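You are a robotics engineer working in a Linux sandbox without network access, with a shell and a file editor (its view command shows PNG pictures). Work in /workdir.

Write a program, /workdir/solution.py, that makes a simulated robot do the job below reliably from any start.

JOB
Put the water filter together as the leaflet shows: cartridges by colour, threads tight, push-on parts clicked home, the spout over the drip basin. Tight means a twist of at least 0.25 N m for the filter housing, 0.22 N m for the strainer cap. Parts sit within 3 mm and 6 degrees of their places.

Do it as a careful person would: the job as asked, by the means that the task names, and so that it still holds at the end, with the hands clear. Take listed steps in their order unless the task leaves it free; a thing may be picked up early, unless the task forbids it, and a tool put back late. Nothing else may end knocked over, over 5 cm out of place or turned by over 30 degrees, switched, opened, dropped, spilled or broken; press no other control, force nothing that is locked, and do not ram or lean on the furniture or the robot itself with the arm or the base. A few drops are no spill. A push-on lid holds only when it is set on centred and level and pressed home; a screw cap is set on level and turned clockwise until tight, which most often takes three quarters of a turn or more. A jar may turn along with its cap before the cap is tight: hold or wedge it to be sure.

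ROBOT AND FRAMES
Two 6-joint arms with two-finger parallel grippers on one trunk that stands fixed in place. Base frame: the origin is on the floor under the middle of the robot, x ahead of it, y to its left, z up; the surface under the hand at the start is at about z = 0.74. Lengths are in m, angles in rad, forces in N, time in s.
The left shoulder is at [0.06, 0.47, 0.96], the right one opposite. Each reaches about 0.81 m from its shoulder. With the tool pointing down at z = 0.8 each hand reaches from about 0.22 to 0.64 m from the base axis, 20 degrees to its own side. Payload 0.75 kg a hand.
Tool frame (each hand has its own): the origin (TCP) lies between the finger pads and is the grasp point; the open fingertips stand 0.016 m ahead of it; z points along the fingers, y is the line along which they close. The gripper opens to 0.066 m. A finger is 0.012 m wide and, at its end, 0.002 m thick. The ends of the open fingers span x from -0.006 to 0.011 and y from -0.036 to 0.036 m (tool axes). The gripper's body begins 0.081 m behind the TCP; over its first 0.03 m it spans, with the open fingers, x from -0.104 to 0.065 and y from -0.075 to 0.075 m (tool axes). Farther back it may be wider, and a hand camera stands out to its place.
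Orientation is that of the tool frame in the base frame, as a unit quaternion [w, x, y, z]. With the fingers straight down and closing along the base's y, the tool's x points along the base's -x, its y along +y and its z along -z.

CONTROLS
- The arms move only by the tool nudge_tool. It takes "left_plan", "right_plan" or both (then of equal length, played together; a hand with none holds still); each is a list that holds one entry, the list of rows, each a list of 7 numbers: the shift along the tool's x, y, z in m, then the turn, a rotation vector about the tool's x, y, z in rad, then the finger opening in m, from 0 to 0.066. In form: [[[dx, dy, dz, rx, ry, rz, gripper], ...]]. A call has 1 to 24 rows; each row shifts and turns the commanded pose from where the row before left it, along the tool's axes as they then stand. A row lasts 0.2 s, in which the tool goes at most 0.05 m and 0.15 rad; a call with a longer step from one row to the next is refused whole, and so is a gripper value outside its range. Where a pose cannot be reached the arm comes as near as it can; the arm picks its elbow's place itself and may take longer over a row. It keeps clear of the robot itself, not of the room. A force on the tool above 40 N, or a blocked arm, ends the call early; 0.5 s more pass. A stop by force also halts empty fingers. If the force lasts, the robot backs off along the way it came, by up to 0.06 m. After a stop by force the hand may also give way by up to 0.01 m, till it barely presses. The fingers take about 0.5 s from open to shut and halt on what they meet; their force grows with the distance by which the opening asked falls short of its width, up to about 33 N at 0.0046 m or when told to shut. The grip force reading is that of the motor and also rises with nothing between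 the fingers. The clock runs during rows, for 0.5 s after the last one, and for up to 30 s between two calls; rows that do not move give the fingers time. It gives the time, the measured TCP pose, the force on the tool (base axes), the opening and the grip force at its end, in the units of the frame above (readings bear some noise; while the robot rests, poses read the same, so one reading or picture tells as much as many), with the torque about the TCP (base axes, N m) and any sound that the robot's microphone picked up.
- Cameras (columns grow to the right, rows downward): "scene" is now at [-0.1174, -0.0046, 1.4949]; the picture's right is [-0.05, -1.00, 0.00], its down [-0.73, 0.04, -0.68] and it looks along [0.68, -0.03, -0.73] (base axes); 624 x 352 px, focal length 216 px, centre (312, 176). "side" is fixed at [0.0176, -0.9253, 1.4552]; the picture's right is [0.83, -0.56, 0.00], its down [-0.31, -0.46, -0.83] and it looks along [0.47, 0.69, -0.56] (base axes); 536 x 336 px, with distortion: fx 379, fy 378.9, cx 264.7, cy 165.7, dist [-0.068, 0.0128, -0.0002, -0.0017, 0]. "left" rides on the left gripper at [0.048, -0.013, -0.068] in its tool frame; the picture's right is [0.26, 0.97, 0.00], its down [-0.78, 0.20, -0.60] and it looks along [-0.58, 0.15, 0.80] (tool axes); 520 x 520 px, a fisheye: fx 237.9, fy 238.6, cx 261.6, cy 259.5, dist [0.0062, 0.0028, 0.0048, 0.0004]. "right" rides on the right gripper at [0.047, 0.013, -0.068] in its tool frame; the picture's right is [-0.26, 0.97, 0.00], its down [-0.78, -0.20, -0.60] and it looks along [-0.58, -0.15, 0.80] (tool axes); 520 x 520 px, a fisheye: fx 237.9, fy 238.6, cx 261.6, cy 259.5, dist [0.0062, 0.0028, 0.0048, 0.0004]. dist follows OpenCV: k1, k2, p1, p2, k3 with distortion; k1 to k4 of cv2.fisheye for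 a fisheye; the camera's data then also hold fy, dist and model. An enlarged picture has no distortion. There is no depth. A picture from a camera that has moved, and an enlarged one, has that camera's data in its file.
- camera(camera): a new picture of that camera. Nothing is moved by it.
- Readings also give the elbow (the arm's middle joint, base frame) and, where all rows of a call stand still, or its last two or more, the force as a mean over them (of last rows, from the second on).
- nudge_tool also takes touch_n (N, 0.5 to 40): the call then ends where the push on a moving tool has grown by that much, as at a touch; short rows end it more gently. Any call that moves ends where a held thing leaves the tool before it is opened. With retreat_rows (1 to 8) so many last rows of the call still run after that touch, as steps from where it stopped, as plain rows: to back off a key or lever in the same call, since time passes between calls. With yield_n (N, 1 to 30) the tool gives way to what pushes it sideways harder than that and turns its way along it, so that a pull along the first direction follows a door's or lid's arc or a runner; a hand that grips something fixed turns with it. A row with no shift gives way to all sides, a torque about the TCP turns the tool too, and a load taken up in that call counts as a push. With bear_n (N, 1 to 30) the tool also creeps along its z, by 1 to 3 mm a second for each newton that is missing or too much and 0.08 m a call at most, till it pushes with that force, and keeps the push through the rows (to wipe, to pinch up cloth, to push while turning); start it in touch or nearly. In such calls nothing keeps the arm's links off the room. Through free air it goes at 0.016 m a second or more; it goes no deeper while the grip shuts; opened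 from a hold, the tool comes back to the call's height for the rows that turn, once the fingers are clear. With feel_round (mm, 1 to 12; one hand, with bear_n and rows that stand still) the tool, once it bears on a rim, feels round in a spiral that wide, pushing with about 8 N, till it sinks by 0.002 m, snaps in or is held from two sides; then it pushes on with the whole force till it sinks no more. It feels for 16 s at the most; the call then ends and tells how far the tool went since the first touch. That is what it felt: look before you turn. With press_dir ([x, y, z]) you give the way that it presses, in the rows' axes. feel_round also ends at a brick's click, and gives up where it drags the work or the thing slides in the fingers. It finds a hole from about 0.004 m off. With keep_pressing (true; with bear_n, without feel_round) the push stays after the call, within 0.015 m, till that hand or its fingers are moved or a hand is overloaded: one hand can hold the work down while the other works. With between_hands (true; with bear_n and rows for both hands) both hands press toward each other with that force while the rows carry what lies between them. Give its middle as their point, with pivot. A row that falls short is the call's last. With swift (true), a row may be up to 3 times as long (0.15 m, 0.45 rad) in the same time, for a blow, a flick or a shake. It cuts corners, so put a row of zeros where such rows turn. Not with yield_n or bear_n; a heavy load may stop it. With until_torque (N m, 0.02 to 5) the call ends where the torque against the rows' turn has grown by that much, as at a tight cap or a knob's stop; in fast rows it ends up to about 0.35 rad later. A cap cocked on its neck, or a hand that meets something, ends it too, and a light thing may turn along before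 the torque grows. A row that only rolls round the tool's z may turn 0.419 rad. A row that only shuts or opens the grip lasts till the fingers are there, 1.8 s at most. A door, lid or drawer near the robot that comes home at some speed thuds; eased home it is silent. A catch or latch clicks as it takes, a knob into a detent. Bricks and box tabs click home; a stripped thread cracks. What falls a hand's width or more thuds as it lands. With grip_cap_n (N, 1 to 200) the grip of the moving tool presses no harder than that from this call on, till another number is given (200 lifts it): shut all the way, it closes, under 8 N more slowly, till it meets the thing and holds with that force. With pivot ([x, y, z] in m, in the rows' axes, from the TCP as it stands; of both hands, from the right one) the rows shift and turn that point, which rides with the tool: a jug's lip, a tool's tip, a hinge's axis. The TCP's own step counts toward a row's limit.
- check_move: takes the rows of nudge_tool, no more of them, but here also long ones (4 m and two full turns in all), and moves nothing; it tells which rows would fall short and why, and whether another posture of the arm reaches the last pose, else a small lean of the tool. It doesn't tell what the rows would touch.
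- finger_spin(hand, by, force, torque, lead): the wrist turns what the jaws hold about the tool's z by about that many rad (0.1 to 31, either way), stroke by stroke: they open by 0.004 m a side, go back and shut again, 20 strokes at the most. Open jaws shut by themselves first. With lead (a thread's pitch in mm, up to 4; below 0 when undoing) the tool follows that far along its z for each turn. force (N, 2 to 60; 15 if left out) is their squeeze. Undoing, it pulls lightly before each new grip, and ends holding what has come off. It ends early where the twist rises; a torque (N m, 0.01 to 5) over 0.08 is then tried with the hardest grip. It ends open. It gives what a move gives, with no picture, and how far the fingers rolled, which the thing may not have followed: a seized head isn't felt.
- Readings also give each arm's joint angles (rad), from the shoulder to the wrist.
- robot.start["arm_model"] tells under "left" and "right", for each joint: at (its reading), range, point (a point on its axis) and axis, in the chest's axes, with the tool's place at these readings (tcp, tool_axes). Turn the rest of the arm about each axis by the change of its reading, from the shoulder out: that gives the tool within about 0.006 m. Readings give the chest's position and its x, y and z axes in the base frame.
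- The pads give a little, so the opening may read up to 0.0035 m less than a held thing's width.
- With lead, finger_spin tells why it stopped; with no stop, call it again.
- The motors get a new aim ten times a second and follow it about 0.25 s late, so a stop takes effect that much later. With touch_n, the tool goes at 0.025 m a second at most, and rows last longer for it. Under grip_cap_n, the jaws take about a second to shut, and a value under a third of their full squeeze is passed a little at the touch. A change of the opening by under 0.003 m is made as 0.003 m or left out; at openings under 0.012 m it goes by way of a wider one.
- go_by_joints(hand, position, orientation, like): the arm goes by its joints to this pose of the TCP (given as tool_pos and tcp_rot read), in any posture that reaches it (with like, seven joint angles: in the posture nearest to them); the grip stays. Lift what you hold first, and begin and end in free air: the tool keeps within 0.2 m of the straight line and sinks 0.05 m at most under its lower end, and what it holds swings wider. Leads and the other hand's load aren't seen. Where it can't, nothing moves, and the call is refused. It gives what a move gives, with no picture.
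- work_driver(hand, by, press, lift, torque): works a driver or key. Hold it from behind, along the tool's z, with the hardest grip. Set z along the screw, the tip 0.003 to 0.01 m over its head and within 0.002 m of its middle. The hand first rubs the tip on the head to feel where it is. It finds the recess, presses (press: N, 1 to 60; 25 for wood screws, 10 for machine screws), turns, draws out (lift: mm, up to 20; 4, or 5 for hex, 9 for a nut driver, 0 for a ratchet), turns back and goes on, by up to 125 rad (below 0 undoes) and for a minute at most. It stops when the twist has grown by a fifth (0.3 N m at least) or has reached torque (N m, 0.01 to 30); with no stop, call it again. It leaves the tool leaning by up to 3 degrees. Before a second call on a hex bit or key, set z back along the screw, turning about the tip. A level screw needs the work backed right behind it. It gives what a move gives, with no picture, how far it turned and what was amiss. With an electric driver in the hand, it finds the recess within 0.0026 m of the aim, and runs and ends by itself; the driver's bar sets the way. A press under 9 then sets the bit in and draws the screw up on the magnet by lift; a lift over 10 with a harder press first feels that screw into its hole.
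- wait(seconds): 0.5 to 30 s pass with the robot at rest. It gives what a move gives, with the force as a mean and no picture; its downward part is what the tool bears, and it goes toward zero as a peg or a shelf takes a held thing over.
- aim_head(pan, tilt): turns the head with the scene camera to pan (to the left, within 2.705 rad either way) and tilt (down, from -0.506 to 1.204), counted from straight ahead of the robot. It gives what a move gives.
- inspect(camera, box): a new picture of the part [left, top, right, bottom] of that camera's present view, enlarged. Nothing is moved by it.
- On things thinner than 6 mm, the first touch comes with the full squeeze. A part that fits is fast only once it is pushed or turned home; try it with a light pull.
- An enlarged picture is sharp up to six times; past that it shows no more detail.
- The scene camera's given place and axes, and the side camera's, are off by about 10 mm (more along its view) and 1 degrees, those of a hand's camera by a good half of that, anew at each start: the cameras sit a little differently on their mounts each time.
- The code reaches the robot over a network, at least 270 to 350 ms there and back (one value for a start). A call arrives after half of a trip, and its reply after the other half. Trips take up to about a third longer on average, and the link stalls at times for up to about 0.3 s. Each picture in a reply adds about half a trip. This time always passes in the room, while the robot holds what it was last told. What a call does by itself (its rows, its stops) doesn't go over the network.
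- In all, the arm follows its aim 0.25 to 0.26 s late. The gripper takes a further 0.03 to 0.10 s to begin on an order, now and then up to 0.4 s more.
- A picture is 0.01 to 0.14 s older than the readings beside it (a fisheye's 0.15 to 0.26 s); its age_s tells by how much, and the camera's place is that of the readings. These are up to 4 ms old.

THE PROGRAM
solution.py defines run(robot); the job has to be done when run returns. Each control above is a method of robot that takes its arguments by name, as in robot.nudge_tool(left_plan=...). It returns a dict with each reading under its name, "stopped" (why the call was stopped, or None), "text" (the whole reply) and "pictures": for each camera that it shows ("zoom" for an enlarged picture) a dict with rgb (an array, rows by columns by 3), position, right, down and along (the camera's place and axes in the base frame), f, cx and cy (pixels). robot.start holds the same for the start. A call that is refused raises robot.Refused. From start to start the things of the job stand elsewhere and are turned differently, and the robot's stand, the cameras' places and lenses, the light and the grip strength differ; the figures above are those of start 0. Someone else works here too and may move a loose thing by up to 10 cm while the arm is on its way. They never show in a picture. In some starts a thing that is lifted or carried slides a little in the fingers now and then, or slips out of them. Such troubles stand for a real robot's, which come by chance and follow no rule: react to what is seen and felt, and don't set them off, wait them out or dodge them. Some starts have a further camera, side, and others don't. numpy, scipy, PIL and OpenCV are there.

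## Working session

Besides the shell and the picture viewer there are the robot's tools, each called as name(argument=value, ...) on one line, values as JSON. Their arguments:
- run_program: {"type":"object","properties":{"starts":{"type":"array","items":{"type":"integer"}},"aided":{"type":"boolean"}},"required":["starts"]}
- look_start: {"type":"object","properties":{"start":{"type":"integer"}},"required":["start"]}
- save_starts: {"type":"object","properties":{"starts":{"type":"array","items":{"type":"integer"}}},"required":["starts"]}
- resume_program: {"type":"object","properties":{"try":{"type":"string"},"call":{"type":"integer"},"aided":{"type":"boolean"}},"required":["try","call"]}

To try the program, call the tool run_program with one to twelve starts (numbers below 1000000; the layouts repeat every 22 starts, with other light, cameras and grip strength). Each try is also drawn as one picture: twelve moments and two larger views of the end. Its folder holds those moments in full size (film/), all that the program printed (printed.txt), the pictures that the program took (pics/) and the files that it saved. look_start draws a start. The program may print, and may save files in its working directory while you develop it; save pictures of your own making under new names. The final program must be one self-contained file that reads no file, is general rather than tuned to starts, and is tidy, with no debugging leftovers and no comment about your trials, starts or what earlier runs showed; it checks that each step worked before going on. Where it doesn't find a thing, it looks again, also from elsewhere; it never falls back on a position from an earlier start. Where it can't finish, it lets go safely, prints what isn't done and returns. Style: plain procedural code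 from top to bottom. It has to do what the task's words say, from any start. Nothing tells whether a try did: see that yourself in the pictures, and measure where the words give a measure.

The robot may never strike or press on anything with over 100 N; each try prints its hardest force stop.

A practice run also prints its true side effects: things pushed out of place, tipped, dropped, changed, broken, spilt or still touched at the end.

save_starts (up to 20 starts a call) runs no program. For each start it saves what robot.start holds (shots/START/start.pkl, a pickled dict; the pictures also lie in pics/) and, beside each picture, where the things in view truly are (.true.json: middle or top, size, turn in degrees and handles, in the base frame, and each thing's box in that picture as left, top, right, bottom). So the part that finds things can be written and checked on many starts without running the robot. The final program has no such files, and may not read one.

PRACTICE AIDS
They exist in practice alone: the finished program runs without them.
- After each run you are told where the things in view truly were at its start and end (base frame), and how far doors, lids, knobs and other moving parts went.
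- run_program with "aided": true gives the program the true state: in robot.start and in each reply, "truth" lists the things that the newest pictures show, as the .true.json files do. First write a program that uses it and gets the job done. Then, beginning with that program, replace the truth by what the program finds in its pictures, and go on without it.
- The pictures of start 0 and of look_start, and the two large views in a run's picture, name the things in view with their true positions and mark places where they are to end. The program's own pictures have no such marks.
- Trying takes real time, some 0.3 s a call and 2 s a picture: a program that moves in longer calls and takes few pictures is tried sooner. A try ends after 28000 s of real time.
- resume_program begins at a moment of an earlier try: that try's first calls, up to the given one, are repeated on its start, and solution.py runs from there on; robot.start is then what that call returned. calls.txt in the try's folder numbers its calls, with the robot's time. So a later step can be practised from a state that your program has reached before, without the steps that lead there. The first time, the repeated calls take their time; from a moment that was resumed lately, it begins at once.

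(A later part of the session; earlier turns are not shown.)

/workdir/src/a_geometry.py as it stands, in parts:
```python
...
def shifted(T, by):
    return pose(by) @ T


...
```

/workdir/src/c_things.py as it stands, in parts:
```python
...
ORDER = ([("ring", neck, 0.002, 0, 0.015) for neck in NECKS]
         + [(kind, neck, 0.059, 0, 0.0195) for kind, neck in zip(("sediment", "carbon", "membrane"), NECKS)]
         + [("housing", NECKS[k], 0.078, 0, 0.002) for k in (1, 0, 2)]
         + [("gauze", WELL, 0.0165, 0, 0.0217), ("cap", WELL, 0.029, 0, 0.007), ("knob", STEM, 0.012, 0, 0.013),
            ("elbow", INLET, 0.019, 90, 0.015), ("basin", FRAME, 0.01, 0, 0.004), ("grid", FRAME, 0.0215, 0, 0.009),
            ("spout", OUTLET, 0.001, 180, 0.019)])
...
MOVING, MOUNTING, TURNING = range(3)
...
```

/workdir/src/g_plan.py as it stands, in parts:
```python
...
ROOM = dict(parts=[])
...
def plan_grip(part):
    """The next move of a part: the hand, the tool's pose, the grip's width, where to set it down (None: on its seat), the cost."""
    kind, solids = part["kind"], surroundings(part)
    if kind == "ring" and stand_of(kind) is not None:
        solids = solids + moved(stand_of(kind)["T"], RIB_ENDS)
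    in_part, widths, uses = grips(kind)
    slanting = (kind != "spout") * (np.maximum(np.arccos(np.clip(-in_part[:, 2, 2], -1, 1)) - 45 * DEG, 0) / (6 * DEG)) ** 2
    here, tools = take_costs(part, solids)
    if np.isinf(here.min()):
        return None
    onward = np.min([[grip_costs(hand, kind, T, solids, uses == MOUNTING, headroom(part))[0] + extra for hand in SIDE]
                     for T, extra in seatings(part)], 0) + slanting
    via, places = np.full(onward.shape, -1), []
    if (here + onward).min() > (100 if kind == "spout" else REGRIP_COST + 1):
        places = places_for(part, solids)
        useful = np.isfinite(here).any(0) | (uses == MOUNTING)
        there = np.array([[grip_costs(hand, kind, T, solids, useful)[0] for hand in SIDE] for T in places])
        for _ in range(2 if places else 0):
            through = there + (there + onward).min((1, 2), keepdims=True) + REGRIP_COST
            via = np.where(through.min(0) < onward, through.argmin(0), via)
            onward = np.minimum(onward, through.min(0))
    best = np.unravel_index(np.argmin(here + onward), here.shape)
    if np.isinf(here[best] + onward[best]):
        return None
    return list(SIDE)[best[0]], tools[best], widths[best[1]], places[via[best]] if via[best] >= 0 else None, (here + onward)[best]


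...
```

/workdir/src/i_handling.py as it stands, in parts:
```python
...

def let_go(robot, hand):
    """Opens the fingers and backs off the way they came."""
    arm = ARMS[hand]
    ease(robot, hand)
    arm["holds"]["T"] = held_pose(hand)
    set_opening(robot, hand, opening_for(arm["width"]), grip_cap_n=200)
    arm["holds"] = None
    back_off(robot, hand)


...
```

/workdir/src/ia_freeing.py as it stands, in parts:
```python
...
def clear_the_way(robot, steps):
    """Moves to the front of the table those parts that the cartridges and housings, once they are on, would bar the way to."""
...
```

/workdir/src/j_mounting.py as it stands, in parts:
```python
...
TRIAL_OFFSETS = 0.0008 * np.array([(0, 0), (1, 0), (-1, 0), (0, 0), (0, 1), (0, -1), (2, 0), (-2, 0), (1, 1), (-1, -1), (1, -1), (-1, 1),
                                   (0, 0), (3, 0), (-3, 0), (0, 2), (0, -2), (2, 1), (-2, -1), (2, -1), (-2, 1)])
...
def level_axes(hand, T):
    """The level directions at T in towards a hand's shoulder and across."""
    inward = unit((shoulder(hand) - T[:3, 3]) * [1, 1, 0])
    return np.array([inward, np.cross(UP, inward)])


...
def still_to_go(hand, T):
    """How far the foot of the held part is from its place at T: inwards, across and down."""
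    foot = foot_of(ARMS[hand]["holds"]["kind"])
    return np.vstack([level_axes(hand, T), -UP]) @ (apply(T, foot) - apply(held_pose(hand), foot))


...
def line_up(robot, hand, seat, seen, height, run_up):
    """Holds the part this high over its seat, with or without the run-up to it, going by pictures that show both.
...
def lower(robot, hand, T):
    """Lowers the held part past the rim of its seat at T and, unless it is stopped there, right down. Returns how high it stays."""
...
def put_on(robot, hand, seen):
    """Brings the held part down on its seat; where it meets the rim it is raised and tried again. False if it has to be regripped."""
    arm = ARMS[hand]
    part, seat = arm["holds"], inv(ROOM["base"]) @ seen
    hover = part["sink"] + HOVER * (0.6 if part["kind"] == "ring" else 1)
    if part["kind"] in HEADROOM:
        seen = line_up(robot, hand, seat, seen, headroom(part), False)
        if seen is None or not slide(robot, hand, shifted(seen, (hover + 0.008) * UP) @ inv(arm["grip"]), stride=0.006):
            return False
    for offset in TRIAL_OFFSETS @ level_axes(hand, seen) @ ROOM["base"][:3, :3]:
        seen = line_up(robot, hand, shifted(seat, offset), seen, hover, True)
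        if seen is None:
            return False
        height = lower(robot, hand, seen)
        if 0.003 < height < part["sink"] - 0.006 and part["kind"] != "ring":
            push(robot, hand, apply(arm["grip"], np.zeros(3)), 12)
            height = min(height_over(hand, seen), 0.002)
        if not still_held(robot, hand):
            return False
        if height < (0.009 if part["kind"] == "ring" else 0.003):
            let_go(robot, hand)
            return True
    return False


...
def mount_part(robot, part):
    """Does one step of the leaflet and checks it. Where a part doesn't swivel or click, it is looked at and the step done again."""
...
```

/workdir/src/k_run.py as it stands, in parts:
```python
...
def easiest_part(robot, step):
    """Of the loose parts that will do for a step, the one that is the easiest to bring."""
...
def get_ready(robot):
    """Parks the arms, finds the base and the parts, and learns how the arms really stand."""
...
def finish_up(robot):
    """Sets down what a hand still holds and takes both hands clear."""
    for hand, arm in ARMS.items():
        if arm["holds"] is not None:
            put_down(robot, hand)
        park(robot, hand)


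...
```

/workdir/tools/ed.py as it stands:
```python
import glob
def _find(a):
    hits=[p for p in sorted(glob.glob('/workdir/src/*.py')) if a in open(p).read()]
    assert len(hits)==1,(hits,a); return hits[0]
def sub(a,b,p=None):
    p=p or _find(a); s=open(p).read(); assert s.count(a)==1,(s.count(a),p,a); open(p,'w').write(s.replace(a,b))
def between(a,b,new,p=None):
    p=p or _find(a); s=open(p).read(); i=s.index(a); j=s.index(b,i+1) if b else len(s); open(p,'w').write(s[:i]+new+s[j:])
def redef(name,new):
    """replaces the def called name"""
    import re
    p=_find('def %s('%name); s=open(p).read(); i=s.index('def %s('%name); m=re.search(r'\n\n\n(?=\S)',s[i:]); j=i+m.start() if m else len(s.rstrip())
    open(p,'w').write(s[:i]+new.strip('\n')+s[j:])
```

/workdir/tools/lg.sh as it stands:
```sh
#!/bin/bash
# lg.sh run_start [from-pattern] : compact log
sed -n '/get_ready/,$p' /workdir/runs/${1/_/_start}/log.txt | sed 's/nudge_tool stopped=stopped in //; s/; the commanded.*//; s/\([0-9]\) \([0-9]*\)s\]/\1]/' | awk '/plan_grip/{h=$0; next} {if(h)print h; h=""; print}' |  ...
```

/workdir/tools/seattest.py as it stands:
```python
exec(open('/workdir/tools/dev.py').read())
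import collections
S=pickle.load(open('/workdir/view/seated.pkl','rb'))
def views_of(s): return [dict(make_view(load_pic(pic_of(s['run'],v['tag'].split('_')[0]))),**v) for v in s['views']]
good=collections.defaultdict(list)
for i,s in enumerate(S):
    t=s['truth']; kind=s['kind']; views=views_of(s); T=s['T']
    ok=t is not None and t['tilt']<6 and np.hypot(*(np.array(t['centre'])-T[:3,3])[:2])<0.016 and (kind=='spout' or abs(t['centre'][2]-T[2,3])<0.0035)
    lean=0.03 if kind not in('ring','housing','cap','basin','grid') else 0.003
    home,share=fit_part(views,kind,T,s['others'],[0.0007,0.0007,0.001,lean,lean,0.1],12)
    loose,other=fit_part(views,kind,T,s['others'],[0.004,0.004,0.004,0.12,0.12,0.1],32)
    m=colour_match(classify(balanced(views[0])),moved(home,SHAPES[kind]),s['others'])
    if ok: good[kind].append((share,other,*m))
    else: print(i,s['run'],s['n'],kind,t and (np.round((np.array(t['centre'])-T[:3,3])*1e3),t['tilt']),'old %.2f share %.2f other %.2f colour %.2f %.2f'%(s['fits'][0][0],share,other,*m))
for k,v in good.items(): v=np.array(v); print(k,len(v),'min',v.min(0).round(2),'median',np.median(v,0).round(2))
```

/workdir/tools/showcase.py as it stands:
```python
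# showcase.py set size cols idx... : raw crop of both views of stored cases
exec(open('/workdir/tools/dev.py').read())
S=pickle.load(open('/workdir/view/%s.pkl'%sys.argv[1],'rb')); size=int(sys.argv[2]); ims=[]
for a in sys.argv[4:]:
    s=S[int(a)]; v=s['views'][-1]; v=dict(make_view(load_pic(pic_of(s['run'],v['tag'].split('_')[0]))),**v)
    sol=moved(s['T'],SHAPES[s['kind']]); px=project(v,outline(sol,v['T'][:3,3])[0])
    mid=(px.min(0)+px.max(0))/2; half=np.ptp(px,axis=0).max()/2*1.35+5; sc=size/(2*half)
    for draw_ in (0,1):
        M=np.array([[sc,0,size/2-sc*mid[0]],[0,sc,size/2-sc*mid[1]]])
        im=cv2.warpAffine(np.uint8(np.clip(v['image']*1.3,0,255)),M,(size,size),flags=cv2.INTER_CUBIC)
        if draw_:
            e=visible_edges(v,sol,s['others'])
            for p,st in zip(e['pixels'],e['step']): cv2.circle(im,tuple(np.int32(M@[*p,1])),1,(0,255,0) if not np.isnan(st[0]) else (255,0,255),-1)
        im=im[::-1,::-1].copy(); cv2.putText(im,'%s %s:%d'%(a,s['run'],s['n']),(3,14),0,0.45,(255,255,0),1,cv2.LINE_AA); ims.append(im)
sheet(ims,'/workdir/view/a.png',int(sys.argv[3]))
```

```bash
cd /workdir; cat > /tmp/e4.py <<'EOF'
exec(open('/workdir/tools/ed.py').read())
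sub("useful = np.isfinite(here).any(0) | (uses == MOUNTING)","useful = np.isfinite(here).any(0) | (uses == MOUNTING) | (uses == MOVING) & (kind == \"elbow\")")
sub("""    for offset in TRIAL_OFFSETS @ level_axes(hand, seen) @ ROOM["base"][:3, :3]:
        seen = line_up(robot, hand, shifted(seat, offset), seen, hover, True)
        if seen is None:
            return False
        height = lower(robot, hand, seen)
""","""    axes, falls_short = level_axes(hand, seen) @ ROOM["base"][:3, :3], np.zeros(2)
    for offset in TRIAL_OFFSETS:
        seen = line_up(robot, hand, shifted(seat, (offset + falls_short) @ axes), seen, hover, True)
        if seen is None:
            return False
        height = lower(robot, hand, seen)
""")
sub("""            let_go(robot, hand)
            return True
    return False
""","""            let_go(robot, hand)
            return True
        falls_short += 0.3 * (np.clip(still_to_go(hand, seen)[:2], -0.0025, 0.0025) - falls_short)
    return False
""")
redef('run','''
def work_through(robot, steps):
    """Does the steps in their order and strikes each off once it is done. Stops at one that can't be done."""
    while steps:
        if steps[0] in (ORDER[3], ORDER[6]):
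            clear_the_way(robot, steps)
        if not mount_part(robot, easiest_part(robot, steps[0])):
            return
        steps.pop(0)


def run(robot):
    steps = list(ORDER)
    if get_ready(robot):
        try:
            work_through(robot, steps)
        except robot.Refused as refusal:
            print("The robot refused a call:", refusal)
        finish_up(robot)
    if steps:
        print("Not done:", ", ".join(step[0] for step in steps))
''')
EOF
python3 /tmp/e4.py; (SHOW=elbow timeout 550 python3 tools/plantest.py 12 2 4 6 > /tmp/p1.txt 2>&1 &  SHOW=elbow timeout 550 python3 tools/plantest.py 12 1 5 8 9 > /tmp/p2.txt 2>&1; wait); cat /tmp/p1.txt /tmp/p2.txt | cut -c1-230
```

```text
--- layout 2 [ 0.55 -0.08] 19
   draw elbow [0.72 0.18] ('left', '45/-13', 0.048, array([-0.038,  0.014])) 1s
elbow    0.72,0.18 | l w30 46/32 (3.0) > 46/-31 (3.9) @0.36,-0.00 | r w30 43/33^ (4.6) > 52/28 (3.2) @0.36,0.09 | l w19 29/-128 (1.5) > 29/-41 (0.5) press l 14/3  13s
--- layout 4 [0.54 0.03] 19
elbow    0.59,0.22 | l w30 23/-13 (0.5) > 23/-31 (0.5) @0.36,-0.00 | r w30 43/33^ (4.6) > 52/60 (2.9) @0.33,-0.00 | l w19 29/-90 (1.1) > 29/-42 (0.6) press l 7/-3  12s
--- layout 6 [0.55 0.04] 19
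elbow    0.64,0.30 | l w30 13/-1 (0.2) > 13/-30 (0.1) @0.33,-0.00 | l w30 43/-31^ (4.9) > 52/-54 (2.9) @0.30,-0.06 | l w19 22/35 (0.5) > 22/-51 (1.2) press l 7/-5  13s
--- layout 1 [ 0.57 -0.02] 19
   shift membrane [0.55 0.17] left 7/2 to [0.39 0.03 0.78]
   shift elbow [0.68 0.18] left 46/34 to [ 0.36 -0.12  0.75]
elbow    0.36,-0.12 | r w30 43/87 (4.5) > 52/55^ (4.3) @0.30,0.06 | l w19 29/-90 (1.0) > 29/-47 (0.6) press l 7/-2  6s
--- layout 5 [0.56 0.09] 19
   draw elbow [0.75 0.53] ('left', '37/-19', 0.048, array([-0.04,  0.  ])) 1s
elbow    0.75,0.53 | l w30 31/34 (1.4) > 31/-31 (1.1) @0.36,-0.00 | r w30 43/33^ (4.6) > 52/91 (2.8) @0.30,-0.06 | l w19 29/-54 (0.6) > 29/-56 (0.7) press l 7/-11  13s
--- layout 8 [0.55 0.02] 19
elbow    0.39,0.33 | l w30 36/35^ (5.7) > 59/-54 (4.0) @0.30,-0.06 | l w19 22/35 (0.5) > 22/-49 (1.2) press l 7/-4  7s
--- layout 9 [0.54 0.01] 19
elbow    0.48,0.31 | l w30 43/-33^ (5.4) > 52/-55 (2.6) @0.33,-0.09 | l w19 29/34 (0.5) > 29/-48 (0.7) press l 7/-3  6s
```

```bash
cd /workdir; python3 tools/build.py exp/devlog.py exp/trace.py && python3 -c "import ast;ast.parse(open('solution.py').read())"
```

```text
2442 lines
```

run_program(starts=[110,111,112,113,116,124], aided=true)

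```text
start 110: the program ran to its end; ended at 5020 s after 2443 calls; force stops 0; side effects: wf spout is still touched; picture: runs/025_start110/film.png
truly, at the start (base frame, m): seal ring middle [0.36, -0.266, 0.759], turned -89.0 degrees; sediment cartridge middle [0.466, 0.286, 0.784], turned -164.0 degrees; seal ring middle [0.362, -0.344, 0.759], turned -89.0 degrees; carbon cartridge middle [0.547, 0.435, 0.784], turned -25.0 degrees; seal ring middle [0.363, -0.422, 0.759], turned -89.0 degrees; membrane cartridge middle [0.427, 0.216, 0.784], turned 93.0 degrees; gauze strainer middle [0.359, -0.028, 0.756], turned 110.0 degrees; drip basin middle [0.522, -0.328, 0.75], turned 51.0 degrees; drip grid middle [0.55, -0.577, 0.75], turned -49.0 degrees; filter housing middle [0.668, 0.228, 0.769], turned 2.0 degrees; filter housing middle [0.801, 0.436, 0.769], turned 69.0 degrees; filter housing middle [0.375, 0.097, 0.769], turned -141.0 degrees; strainer cap middle [0.384, 0.298, 0.754], turned 160.0 degrees; inlet elbow middle [0.557, 0.224, 0.75], turned -24.0 degrees; tap knob middle [0.69, -0.135, 0.751], turned 136.0 degrees; swan-neck spout middle [0.672, -0.402, 0.835], turned -2.0 degrees
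truly, at the end (base frame, m): seal ring middle [0.569, -0.013, 0.776], turned -18.0 degrees; sediment cartridge middle [0.571, 0.071, 0.833], turned -145.0 degrees; seal ring middle [0.567, -0.098, 0.776], turned -14.0 degrees; carbon cartridge middle [0.569, -0.014, 0.833], turned 55.0 degrees; seal ring middle [0.57, 0.071, 0.776], turned 61.0 degrees; membrane cartridge middle [0.567, -0.098, 0.833], turned 21.0 degrees; gauze strainer middle [0.483, 0.013, 0.79], turned 119.0 degrees; drip basin middle [0.496, -0.191, 0.784], turned -1.0 degrees; drip grid middle [0.495, -0.191, 0.795], turned -1.0 degrees; filter housing middle [0.57, 0.071, 0.843], turned 7.0 degrees; filter housing middle [0.567, -0.098, 0.843], turned -84.0 degrees; filter housing middle [0.568, -0.013, 0.843], turned 156.0 degrees; strainer cap middle [0.483, 0.013, 0.797], turned -163.0 degrees; inlet elbow middle [0.485, 0.098, 0.792], turned -91.0 degrees; tap knob middle [0.481, -0.097, 0.785], turned 176.0 degrees; swan-neck spout middle [0.3, -0.585, 1.151], turned 106.0 degrees
Not done: spout

start 111: the program ran to its end; ended at 2190 s after 1056 calls; force stops 0; side effects: none; picture: runs/025_start111/film.png
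truly, at the start (base frame, m): seal ring middle [0.459, -0.308, 0.759], turned -89.0 degrees; sediment cartridge middle [0.624, 0.27, 0.784], turned 176.0 degrees; seal ring middle [0.46, -0.386, 0.759], turned -89.0 degrees; carbon cartridge middle [0.519, 0.363, 0.784], turned 113.0 degrees; seal ring middle [0.461, -0.464, 0.759], turned -89.0 degrees; membrane cartridge middle [0.549, 0.167, 0.784], turned -169.0 degrees; gauze strainer middle [0.558, 0.26, 0.756], turned 71.0 degrees; drip basin middle [0.588, -0.352, 0.75], turned -87.0 degrees; drip grid middle [0.267, -0.248, 0.75], turned 167.0 degrees; filter housing middle [0.282, 0.119, 0.769], turned 99.0 degrees; filter housing middle [0.714, 0.446, 0.769], turned -141.0 degrees; filter housing middle [0.271, 0.303, 0.769], turned -76.0 degrees; strainer cap middle [0.309, -0.012, 0.754], turned -65.0 degrees; inlet elbow middle [0.677, 0.178, 0.75], turned 99.0 degrees; tap knob middle [0.57, -0.464, 0.751], turned 28.0 degrees; swan-neck spout middle [0.705, -0.397, 0.835], turned -15.0 degrees
truly, at the end (base frame, m): seal ring middle [0.565, -0.019, 0.776], turned -19.0 degrees; sediment cartridge middle [0.565, 0.065, 0.833], turned 155.0 degrees; seal ring middle [0.563, -0.105, 0.776], turned -19.0 degrees; carbon cartridge middle [0.564, -0.02, 0.833], turned 142.0 degrees; seal ring middle [0.566, 0.065, 0.776], turned -8.0 degrees; membrane cartridge middle [0.562, -0.105, 0.833], turned 179.0 degrees; gauze strainer middle [0.48, 0.006, 0.79], turned 72.0 degrees; drip basin middle [0.491, -0.198, 0.784], turned -91.0 degrees; drip grid middle [0.492, -0.198, 0.795], turned 179.0 degrees; filter housing middle [0.563, -0.105, 0.843], turned -175.0 degrees; filter housing middle [0.564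, -0.02, 0.843], turned 122.0 degrees; filter housing middle [0.566, 0.065, 0.843], turned 123.0 degrees; strainer cap middle [0.479, 0.007, 0.797], turned -34.0 degrees; inlet elbow middle [0.48, 0.092, 0.792], turned -86.0 degrees; tap knob middle [0.477, -0.103, 0.785], turned 76.0 degrees; swan-neck spout middle [0.539, -0.199, 0.855], turned -92.0 degrees

start 112: the program ran to its end; ended at 2423 s after 1176 calls; force stops 0; side effects: none; picture: runs/025_start112/film.png
truly, at the start (base frame, m): seal ring middle [0.466, -0.36, 0.759], turned -83.0 degrees; sediment cartridge middle [0.461, 0.169, 0.784], turned -165.0 degrees; seal ring middle [0.475, -0.438, 0.759], turned -83.0 degrees; carbon cartridge middle [0.615, 0.352, 0.784], turned -97.0 degrees; seal ring middle [0.484, -0.515, 0.759], turned -83.0 degrees; membrane cartridge middle [0.625, 0.15, 0.784], turned -110.0 degrees; gauze strainer middle [0.471, 0.23, 0.756], turned -125.0 degrees; drip basin middle [0.601, -0.4, 0.75], turned -106.0 degrees; drip grid middle [0.48, -0.678, 0.75], turned 153.0 degrees; filter housing middle [0.751, 0.396, 0.769], turned 178.0 degrees; filter housing middle [0.299, 0.174, 0.769], turned -35.0 degrees; filter housing middle [0.727, 0.275, 0.769], turned -53.0 degrees; strainer cap middle [0.39, 0.044, 0.754], turned 128.0 degrees; inlet elbow middle [0.719, 0.178, 0.75], turned 98.0 degrees; tap knob middle [0.32, -0.372, 0.751], turned 108.0 degrees; swan-neck spout middle [0.698, -0.408, 0.835], turned -2.0 degrees
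truly, at the end (base frame, m): seal ring middle [0.568, -0.069, 0.776], turned -13.0 degrees; sediment cartridge middle [0.569, 0.016, 0.833], turned -125.0 degrees; seal ring middle [0.565, -0.155, 0.776], turned -62.0 degrees; carbon cartridge middle [0.567, -0.069, 0.833], turned 170.0 degrees; seal ring middle [0.57, 0.016, 0.776], turned -73.0 degrees; membrane cartridge middle [0.566, -0.154, 0.833], turned -160.0 degrees; drip basin middle [0.494, -0.248, 0.784], turned 179.0 degrees; drip grid middle [0.495, -0.249, 0.795], turned 179.0 degrees; filter housing middle [0.569, 0.016, 0.843], turned 164.0 degrees; filter housing middle [0.567, -0.069, 0.843], turned 135.0 degrees; filter housing middle [0.566, -0.154, 0.843], turned -109.0 degrees; strainer cap middle [0.482, -0.043, 0.797], turned 98.0 degrees; inlet elbow middle [0.483, 0.042, 0.792], turned -90.0 degrees; tap knob middle [0.48, -0.153, 0.785], turned 57.0 degrees; swan-neck spout middle [0.542, -0.249, 0.855], turned -91.0 degrees; simmer ring middle [0.31, 0.78, 0.756], turned -90.0 degrees

start 113: the program ran to its end; ended at 1581 s after 716 calls; force stops 0; side effects: none; picture: runs/025_start113/film.png
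truly, at the start (base frame, m): seal ring middle [0.411, -0.27, 0.759], turned -76.0 degrees; sediment cartridge middle [0.55, 0.274, 0.784], turned 157.0 degrees; seal ring middle [0.43, -0.346, 0.759], turned -76.0 degrees; carbon cartridge middle [0.625, 0.35, 0.784], turned -113.0 degrees; seal ring middle [0.448, -0.422, 0.759], turned -76.0 degrees; membrane cartridge middle [0.439, 0.263, 0.784], turned -28.0 degrees; gauze strainer middle [0.516, 0.335, 0.756], turned -102.0 degrees; drip basin middle [0.593, -0.346, 0.75], turned -97.0 degrees; drip grid middle [0.592, -0.249, 0.75], turned -71.0 degrees; filter housing middle [0.334, 0.231, 0.769], turned -104.0 degrees; filter housing middle [0.489, 0.454, 0.769], turned -82.0 degrees; filter housing middle [0.396, 0.402, 0.769], turned -107.0 degrees; strainer cap middle [0.389, -0.059, 0.754], turned 96.0 degrees; inlet elbow middle [0.685, 0.413, 0.75], turned -56.0 degrees; tap knob middle [0.734, -0.447, 0.751], turned 155.0 degrees; swan-neck spout middle [0.689, -0.336, 0.835], turned 9.0 degrees
truly, at the end (base frame, m): seal ring middle [0.561, 0.115, 0.776], turned 113.0 degrees; sediment cartridge middle [0.56, 0.115, 0.833], turned 148.0 degrees; seal ring middle [0.561, -0.055, 0.776], turned -13.0 degrees; carbon cartridge middle [0.56, 0.03, 0.833], turned -122.0 degrees; seal ring middle [0.56, 0.029, 0.776], turned 172.0 degrees; membrane cartridge middle [0.56, -0.055, 0.833], turned -58.0 degrees; gauze strainer middle [0.516, 0.335, 0.756], turned -102.0 degrees; drip basin middle [0.593, -0.346, 0.75], turned -97.0 degrees; drip grid middle [0.592, -0.249, 0.75], turned -71.0 degrees; filter housing middle [0.56, 0.03, 0.843], turned 143.0 degrees; filter housing middle [0.561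, 0.115, 0.843], turned -63.0 degrees; filter housing middle [0.396, 0.402, 0.769], turned -107.0 degrees; strainer cap middle [0.389, -0.059, 0.754], turned 96.0 degrees; inlet elbow middle [0.685, 0.413, 0.75], turned -56.0 degrees; tap knob middle [0.734, -0.447, 0.751], turned 155.0 degrees; swan-neck spout middle [0.689, -0.336, 0.835], turned 9.0 degrees
Not done: housing, housing, gauze, cap, knob, elbow, basin, grid, spout

start 116: the program ran to its end; ended at 2300 s after 1082 calls; force stops 0; side effects: none; picture: runs/025_start116/film.png
truly, at the start (base frame, m): seal ring middle [0.473, -0.275, 0.759], turned -91.0 degrees; sediment cartridge middle [0.549, 0.289, 0.784], turned 108.0 degrees; seal ring middle [0.471, -0.353, 0.759], turned -91.0 degrees; carbon cartridge middle [0.532, 0.364, 0.784], turned -103.0 degrees; seal ring middle [0.47, -0.431, 0.759], turned -91.0 degrees; membrane cartridge middle [0.629, 0.214, 0.784], turned 50.0 degrees; gauze strainer middle [0.606, 0.365, 0.756], turned 164.0 degrees; drip basin middle [0.57, -0.332, 0.75], turned 144.0 degrees; drip grid middle [0.294, -0.163, 0.75], turned -165.0 degrees; filter housing middle [0.42, 0.311, 0.769], turned -92.0 degrees; filter housing middle [0.785, 0.453, 0.769], turned 114.0 degrees; filter housing middle [0.528, 0.509, 0.769], turned -114.0 degrees; strainer cap middle [0.39, 0.05, 0.754], turned 36.0 degrees; inlet elbow middle [0.646, 0.308, 0.75], turned -107.0 degrees; tap knob middle [0.305, -0.301, 0.751], turned 117.0 degrees; swan-neck spout middle [0.677, -0.288, 0.835], turned -2.0 degrees
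truly, at the end (base frame, m): seal ring middle [0.566, 0.032, 0.776], turned -23.0 degrees; sediment cartridge middle [0.565, 0.117, 0.833], turned 108.0 degrees; seal ring middle [0.564, -0.052, 0.776], turned -19.0 degrees; carbon cartridge middle [0.564, 0.032, 0.833], turned -94.0 degrees; seal ring middle [0.566, 0.117, 0.776], turned -23.0 degrees; membrane cartridge middle [0.564, -0.052, 0.833], turned -41.0 degrees; gauze strainer middle [0.48, 0.058, 0.79], turned 143.0 degrees; drip basin middle [0.493, -0.146, 0.784], turned 89.0 degrees; drip grid middle [0.494, -0.145, 0.795], turned 179.0 degrees; filter housing middle [0.565, 0.032, 0.843], turned 123.0 degrees; filter housing middle [0.563, -0.053, 0.843], turned -178.0 degrees; filter housing middle [0.566, 0.117, 0.843], turned 123.0 degrees; strainer cap middle [0.479, 0.058, 0.797], turned 55.0 degrees; inlet elbow middle [0.48, 0.143, 0.792], turned -91.0 degrees; tap knob middle [0.478, -0.052, 0.785], turned 55.0 degrees; swan-neck spout middle [0.54, -0.148, 0.855], turned -91.0 degrees

start 124: the program ran to its end; ended at 2362 s after 998 calls; force stops 0; side effects: none; picture: runs/025_start124/film.png
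truly, at the start (base frame, m): seal ring middle [0.39, -0.217, 0.759], turned -115.0 degrees; sediment cartridge middle [0.492, 0.43, 0.784], turned -74.0 degrees; seal ring middle [0.357, -0.287, 0.759], turned -115.0 degrees; carbon cartridge middle [0.628, 0.452, 0.784], turned -82.0 degrees; seal ring middle [0.323, -0.358, 0.759], turned -115.0 degrees; membrane cartridge middle [0.545, 0.299, 0.784], turned -121.0 degrees; gauze strainer middle [0.623, 0.373, 0.756], turned -11.0 degrees; drip basin middle [0.562, -0.334, 0.75], turned 84.0 degrees; drip grid middle [0.51, -0.414, 0.75], turned 106.0 degrees; filter housing middle [0.383, 0.424, 0.769], turned -139.0 degrees; filter housing middle [0.537, 0.553, 0.769], turned -97.0 degrees; filter housing middle [0.72, 0.423, 0.769], turned -63.0 degrees; strainer cap middle [0.402, 0.046, 0.754], turned 112.0 degrees; inlet elbow middle [0.302, 0.061, 0.75], turned -177.0 degrees; tap knob middle [0.747, -0.258, 0.751], turned 45.0 degrees; swan-neck spout middle [0.67, -0.278, 0.835], turned 0.0 degrees
truly, at the end (base frame, m): seal ring middle [0.559, 0.08, 0.776], turned -70.0 degrees; sediment cartridge middle [0.561, 0.166, 0.833], turned -104.0 degrees; seal ring middle [0.561, 0.164, 0.776], turned -41.0 degrees; carbon cartridge middle [0.561, 0.081, 0.833], turned -120.0 degrees; seal ring middle [0.561, -0.004, 0.776], turned 151.0 degrees; membrane cartridge middle [0.561, -0.005, 0.833], turned -71.0 degrees; gauze strainer middle [0.474, 0.106, 0.79], turned -41.0 degrees; drip basin middle [0.491, -0.098, 0.784], turned 90.0 degrees; drip grid middle [0.492, -0.099, 0.795], turned 180.0 degrees; filter housing middle [0.561, 0.166, 0.843], turned -145.0 degrees; filter housing middle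 [0.56, 0.081, 0.843], turned 157.0 degrees; filter housing middle [0.56, -0.004, 0.843], turned -154.0 degrees; strainer cap middle [0.474, 0.106, 0.797], turned 96.0 degrees; inlet elbow middle [0.475, 0.191, 0.792], turned -90.0 degrees; tap knob middle [0.474, -0.004, 0.785], turned 5.0 degrees; swan-neck spout middle [0.54, -0.144, 0.767], turned 42.0 degrees
Not done: spout
```

```bash
cd /workdir; tools/lg.sh 025_113 200 | sed -n '/mount_part membrane/,$p' | tail -32; echo; tools/lg.sh 025_124 150 | sed -n '/mount_part grid/,$p' | head -50
```

```text
[284] mount_part membrane True =====
[284] plan_grip housing (330 243 769)t89 left w38 44/124 via None c3.9
[307] lower 45/10 c3 1.2 of 2 (-2.5 2.9 17.3)(-4.1 0.5 5.7)(-1.5 -0.3 1.2) 
[312] seated True (-1.4 0.4 0.7) t0.3 turn 30 true 559 30 852 t0 y148 bias (0.8 1.0 1.3)
[312] widest_swing left w38 n13 45/51..44/-53
[383] screwed_down 8.5 after 103:4 104:12 104:0 104:7 104:9 104:16 104:9 104:7 104:8 104:6 37!:-37 1!:-69 base (1.1 0.4) -0.3 true 560 29 843 t0 y142
[383] mount_part housing True =====
[383] plan_grip housing (485 466 770)t89 left w38 44/106 via None c4.2
[404] lower 45/-25 c3 1.1 of 2 (-1.8 2.5 16.3)(-1.0 -1.0 9.1)(-0.9 -0.2 1.1) 
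[409] seated True (-1.1 1.2 1.4) t0.3 turn 60 true 561 114 852 t0 y119 bias (0.7 -0.2 1.3)
[409] widest_swing left w38 n16 30/62..30/-65
[486] screwed_down 6.8 after 126:11 127:19 127:21 127:18 127:16 127:18 127:16 127:16 127:15 127:9 127:18 127:15 127:24 base (0.2 0.6) -0.1 true 561 114 843 t0 y-103
[562] screwed_down 6.8 after 127:14 127:17 128:17 127:16 127:11 127:15 127:12 127:16 127:16 127:16 127:19 127:16 127:22 base (0.2 0.6) -0.1 true 561 115 843 t0 y35
[638] screwed_down 7.0 after 127:12 128:12 128:10 128:12 127:16 128:7 127:17 127:18 127:11 128:17 128:7 128:18 128:18 base (0.2 1.0) -0.0 true 561 114 843 t0 y166
[714] screwed_down 6.8 after 128:14 127:19 128:14 128:15 128:14 128:18 128:16 128:19 128:15 127:13 128:19 127:19 127:12 base (0.4 0.9) -0.1 true 561 115 843 t0 y-63
[714] screw_tight FAILED 
[714] mount_part housing False =====
end [716] 1580s cpu 141

[919] mount_part grid True =====
[919] plan_grip spout (361 31 754)t93 right w10 40/33 via None c11.9
[935] see_grip (10.0 -1.3 30.9)(1.2 1.9 0.4)
[939] see_base HIDDEN
[945] lower 54/-36 c10 -4.7 of 19 (0.6 3.2 34.1)(-1.5 -0.1 23.1)(-0.1 -0.5 -4.7) 
[950] seated False None true 521 -122 820 t39 y-27
[959] survey 30s spoutNone
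[971] find_again spout (680 235 754)t93
[971] plan_grip spout (680 235 754)t93 NONE
[984] locate False (673 258 754)t91 -> None
[984] draw spout left 29/-15 w0 (-20 35) (680 235 754)t93 true 540 -144 767 t95 y42 -> None true 540 -144 767 t95 y42
[992] survey 35s spoutNone
[996] find_again spout (827 266 753)t92
[996] plan_grip spout (827 266 753)t92 NONE
[996] draw spout NONE (827 266 753)t92 true 540 -144 767 t95 y42 -> (827 266 753)t92 true 540 -144 767 t95 y42
[996] mount_part spout False =====
end [998] 2362s cpu 510
```

```bash
cd /workdir; for s in 111 112 116; do tools/lg.sh 025_$s 150 | sed -n '/mount_part grid/,$p' | head -30; done; tools/lg.sh 025_110 150 | sed -n '/mount_part grid/,$p' | wc -l;  tools/lg.sh 025_110 150 | sed -n '/mount_part grid/,$p' | head -40
```

```text
[1006] mount_part grid True =====
[1006] plan_grip spout (719 -369 754) right w10 44/-24 via None c8.9
[1017] see_grip (2.5 -1.2 -2.0)(0.1 1.0 -1.0)
[1023] lower 46/-27 c6 -0.8 of 19 (0.3 3.9 34.1)(-0.2 -0.7 26.4)(0.8 -1.4 -0.8) 
[1028] seated True (0.7 1.0 0.9) t4.0 turn -89 true 579 -245 854 t4 y1 bias (1.4 6.4 -2.9)
[1028] widest_swing right w10 n12 14/65..14/-30
[1043] seated True (-0.6 -0.6 -0.7) t1.2 turn -2 true 534 -199 854 t4 y-91
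[1043] pressing_pose right 37/63
   [1051] nudge_tool  heard=snap 
[1052] push 20 F (8 2 19) moved (1.2 0.1 -2.0)
[1054] press_home True true 539 -199 855 t0 y-92
[1054] mount_part spout True =====
end [1056] 2189s cpu 289
[1111] mount_part grid True =====
[1111] plan_grip spout (702 -370 754) right w25 55/40 via None c16.8
[1126] see_grip (-0.3 -0.0 -3.7)(-0.2 0.5 -0.6)
[1126] see_base (-3.1 2.3 5.8) (0.3 -0.0 1.2)
[1131] lower 52/27 c6 19.0 of 19 (0.4 0.2 36.6)(-1.0 -0.1 25.2)(0.2 -0.5 19.0) true 584 -286 875 t0 y-1
[1141] lower 52/27 c7 0.8 of 19 (-0.0 3.6 33.9)(-1.6 -0.3 27.2)(-2.0 -1.5 0.8) 
[1146] see_base (3.8 -0.5 4.4) (0.4 -0.2 -1.8)
[1146] seated False (0.9 -0.2 2.6) t4.2 turn -90 true 582 -294 854 t4 y3
[1150] seated True (0.3 -0.4 0.6) t1.6 turn -97 true 589 -293 854 t3 y9
[1150] widest_swing right w10 n13 7/77..7/-25
[1162] seated True (-0.6 -0.3 -0.6) t0.7 turn -0 true 536 -249 854 t4 y-91
[1162] pressing_pose right 37/67
   [1170] nudge_tool  heard=snap 
[1172] push 20 F (3 1 21) moved (0.2 -0.4 -0.7)
[1174] press_home True true 542 -249 855 t0 y-91
[1174] mount_part spout True =====
end [1176] 2422s cpu 322
[1030] mount_part grid True =====
[1030] plan_grip spout (687 -257 754) right w10 45/-19 via None c9.5
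[1037] take True gap 21.8 true 678 -288 873 t3 y-2
[1041] see_grip (14.3 -1.5 12.4)(1.4 11.6 1.0)
[1045] see_grip (7.2 -0.2 -8.5)(0.2 2.2 0.1)
[1051] lower 58/-31 c10 1.4 of 19 (0.6 5.2 33.2)(0.2 -0.4 25.1)(3.4 -3.2 1.4) 
[1056] seated True (0.4 0.9 0.9) t3.7 turn -88 true 579 -193 854 t4 y-3 bias (-2.3 9.7 -5.8)
[1056] widest_swing right w10 n11 22/59..22/-34
[1068] seated True (-0.7 -0.4 -1.3) t1.3 turn -2 true 535 -147 854 t4 y-91
[1068] pressing_pose right 37/59
   [1077] nudge_tool  heard=snap 
[1078] push 20 F (7 3 18) moved (1.0 -0.1 -1.9)
[1080] press_home True true 540 -148 855 t0 y-91
[1080] mount_part spout True =====
end [1082] 2299s cpu 298
16
[2401] mount_part grid True =====
[2401] plan_grip spout (674 -368 754) right w25 55/39 via None c17.7
[2415] slide HELD BACK (4.7 1.6 5.6)
[2415] line_up NONE
[2417] slide HELD BACK (-4.9 -4.2 -10.3)
[2426] slide HELD BACK (-5.8 -1.3 -12.4)
[2426] put_down (674 -365 759)
[2426] plan_grip spout (674 -365 759) right w10 45/-12 via None c12.5
[2429] locate False (674 -365 759) -> None
[2429] take False gap 65.8 true 601 -319 878 t90 y109
[2437] survey 26s spoutNone
[2441] find_again spout (845 -534 756)t93
[2441] plan_grip spout (845 -534 756)t93 NONE
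[2441] draw spout NONE (845 -534 756)t93 true 556 -404 1069 t49 y139 -> (845 -534 756)t93 true 556 -404 1069 t49 y139
[2441] mount_part spout False =====
end [2443] 5019s cpu 1167
```

```bash
cd /workdir; for s in 110 111 112 113 116 124; do echo $s $(stat -c '%y' runs/025_start$s/solution.py runs/025_start$s/log.txt runs/025_start$s/film.png | cut -c12-19); done; stat -c '%y' solution.py; tools/lg.sh 025_110 100 | grep "mount_part"; cat runs/025_start110/printed.txt | tail -5
```

```text
110 05:45:39 08:05:13 00:00:00
111 05:45:51 06:46:35 00:00:00
112 05:45:52 06:52:34 00:00:00
113 05:45:38 06:32:53 00:00:00
116 05:45:37 06:48:05 00:00:00
124 05:45:39 06:50:14 00:00:00
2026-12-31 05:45:05.029618656 +0000
[107] mount_part ring True =====
[134] mount_part ring True =====
[171] mount_part ring True =====
[196] mount_part sediment True =====
[220] mount_part carbon True =====
[266] mount_part membrane True =====
[374] mount_part housing True =====
[496] mount_part housing True =====
[615] mount_part housing True =====
[658] mount_part gauze True =====
[762] mount_part cap True =====
[820] mount_part knob True =====
[910] mount_part elbow True =====
[931] mount_part basin True =====
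[2401] mount_part grid True =====
[2441] mount_part spout False =====
Not done: spout
```

```bash
cd /workdir; cat tools/strokes.py; python3 tools/strokes.py 025_113 409 520 "filter housing" | cut -c1-170 | head -40
```

```text
exec(open('/workdir/tools/dev.py').read())
# strokes.py RUN from to name: each stroke: tool at start and end relative to the true part
C=pickle.load(open(folder(sys.argv[1])+'/calls.pkl','rb'))
for i,c in enumerate(C):
    if int(sys.argv[2])<=c['n']<=int(sys.argv[3]) and 'until_torque' in c['kw']:
        h='left' if 'left_plan' in c['kw'] else 'right'; r=c['reply']; b=C[i-1]['reply']; p=np.array(r[h+'_tool_pos'])
        t=[]
        for q in (b,r):
            ts=[t for t in q.get('truth') or [] if sys.argv[4] in t['name']]
            t.append(min(ts,key=lambda t:np.linalg.norm(t['centre']-p+[0,0,.06])) if ts else None)
        f=lambda v,k=1e3:' '.join('%4.0f'%x for x in np.ravel(v)*k)
        print(c['n'],'tcp',f(b[h+'_tool_pos']),'>',f(p),'gap %.1f>%.1f'%(b[h+'_finger_gap']*1e3,r[h+'_finger_gap']*1e3),'F',f(r[h+'_ft_force'],1),'|',*['%s t%d y%d'%(f(x['centre']),x['tilt'],x['yaw']) if x else '-' for x in t],'STOP' if r['stopped'] else '')
419 tcp  558  110  926 >  562  115  920 gap 36.6>36.6 F  -14    6   -1 |  560  115  855 t0 y120  564  118  854 t0 y-7 
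424 tcp  555  108  927 >  561  113  921 gap 36.3>36.3 F  -14    6    1 |  560  114  843 t0 y-10  562  113  843 t1 y-138 
429 tcp  556  108  925 >  560  112  919 gap 36.3>36.3 F  -16    7    2 |  561  115  843 t0 y-138  561  113  844 t1 y95 
434 tcp  556  108  921 >  561  110  915 gap 36.6>36.6 F   -2    0    5 |  561  115  843 t0 y95  561  113  844 t2 y-33 
439 tcp  557  107  920 >  560  114  914 gap 36.6>36.6 F  -14    7    0 |  561  114  843 t0 y-33  561  114  843 t0 y-160 
444 tcp  556  108  920 >  561  114  914 gap 36.3>36.3 F  -14    6    1 |  561  115  843 t0 y-160  561  113  843 t1 y72 
449 tcp  557  108  919 >  560  112  913 gap 37.0>37.0 F  -14    6    1 |  561  115  843 t0 y72  561  113  843 t1 y-55 
454 tcp  556  110  918 >  561  112  913 gap 36.6>36.6 F  -14    6    1 |  561  116  843 t1 y-55  562  113  844 t2 y177 
459 tcp  556  108  919 >  560  112  914 gap 36.3>36.3 F  -13    5    0 |  561  115  843 t0 y177  561  113  844 t2 y49 
464 tcp  558  109  920 >  560  112  914 gap 36.6>36.6 F  -14    6   -0 |  561  115  843 t0 y49  561  114  843 t1 y-79 
469 tcp  554  107  919 >  561  114  914 gap 36.3>36.6 F  -14    7    1 |  561  115  843 t0 y-79  561  113  844 t1 y153 
474 tcp  556  108  919 >  561  112  914 gap 36.3>36.3 F  -13    6   -0 |  561  115  843 t0 y153  561  113  844 t1 y25 
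479 tcp  556  109  919 >  560  110  913 gap 36.6>36.6 F  -15    7    3 |  561  116  843 t0 y25  561  112  844 t2 y-103 
495 tcp  558  110  920 >  561  114  914 gap 36.6>36.6 F  -12    5    1 |  561  116  843 t1 y-103  562  115  843 t1 y129 
500 tcp  554  108  918 >  562  114  912 gap 36.3>36.3 F  -13    5    0 |  560  115  843 t1 y129  562  114  843 t1 y1 
505 tcp  555  108  918 >  560  112  913 gap 36.6>36.6 F  -14    6    1 |  561  115  843 t1 y2  561  112  844 t2 y-127 
510 tcp  556  108  919 >  560  112  914 gap 36.6>36.6 F  -14    5    0 |  561  115  843 t0 y-127  561  113  844 t2 y106 
515 tcp  557  106  918 >  560  113  912 gap 36.3>36.3 F  -13    6    0 |  561  114  843 t0 y106  561  113  844 t1 y-22 
520 tcp  557  109  919 >  560  113  914 gap 36.6>36.6 F  -13    7    0 |  561  115  843 t1 y-22  561  114  843 t1 y-150 
```

```bash
cd /workdir; cat tools/held.py | head -20; python3 tools/held.py 025_113 "filter housing" 403 425 | cut -c1-170
```

```text
import pickle,sys,numpy as np
from scipy.spatial.transform import Rotation
# held.py RUN name from to : truth of the nearest such thing in the tool frame, printed when it changes
C=pickle.load(open('/workdir/runs/'+sys.argv[1].replace('_','_start')+'/calls.pkl','rb')); last=None
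for c in C:
    r=c['reply']
    if int(sys.argv[3])<=c['n']<=int(sys.argv[4]) and c['name']=='nudge_tool':
        h='left' if 'left_plan' in c['kw'] else 'right'; p=np.array(r[h+'_tool_pos']); R=Rotation.from_quat(np.roll(r[h+'_tcp_rot'],-1)).as_matrix()
        ts=[t for t in r.get('truth') or [] if sys.argv[2] in t['name']]
        if not ts: continue
        t=min(ts,key=lambda t:np.linalg.norm(t['centre']-p)); loc=R.T@(t['centre']-p)*1e3
        now=np.array([*loc,r[h+'_finger_gap']*1e3,t['tilt']])
        if last is None or abs(now-last).max()>2.5: print(c['n'],h[0],'r%d'%len(c['kw'][h+'_plan'][0]),'z%d'%(p[2]*1e3),'in tool',np.round(loc),'gap %.1f F%.0f tilt %d'%(now[3],r[h+'_grasp_force'],t['tilt']),r['stopped'] or ''); last=now
403 l r3 z924 in tool [45.  2. 47.] gap 36.6 F32 tilt 1 
406 l r2 z917 in tool [46.  2. 47.] gap 55.8 F0 tilt 0 
407 l r6 z953 in tool [45.  2. 99.] gap 55.8 F0 tilt 0 
410 l r24 z973 in tool [ 36.   3. 120.] gap 65.7 F0 tilt 0 
413 l r3 z950 in tool [34.  0. 95.] gap 65.7 F0 tilt 0 
414 l r5 z925 in tool [33.  3. 66.] gap 65.7 F0 tilt 0 
415 l r2 z919 in tool [30.  1. 60.] gap 65.7 F0 tilt 0 
416 l r3 z923 in tool [34.  2. 63.] gap 65.7 F0 tilt 0 
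418 l r2 z926 in tool [33.  4. 63.] gap 36.6 F33 tilt 0 
419 l r16 z919 in tool [33. -0. 57.] gap 36.6 F33 tilt 0 
420 l r2 z917 in tool [32. -5. 67.] gap 65.7 F0 tilt 0 
422 l r17 z926 in tool [37.  5. 75.] gap 65.7 F0 tilt 0 
423 l r2 z926 in tool [38.  5. 75.] gap 36.3 F33 tilt 0 
424 l r16 z921 in tool [38. -0. 68.] gap 36.3 F33 tilt 1 
425 l r2 z923 in tool [37. -4. 71.] gap 66.0 F0 tilt 0 
```

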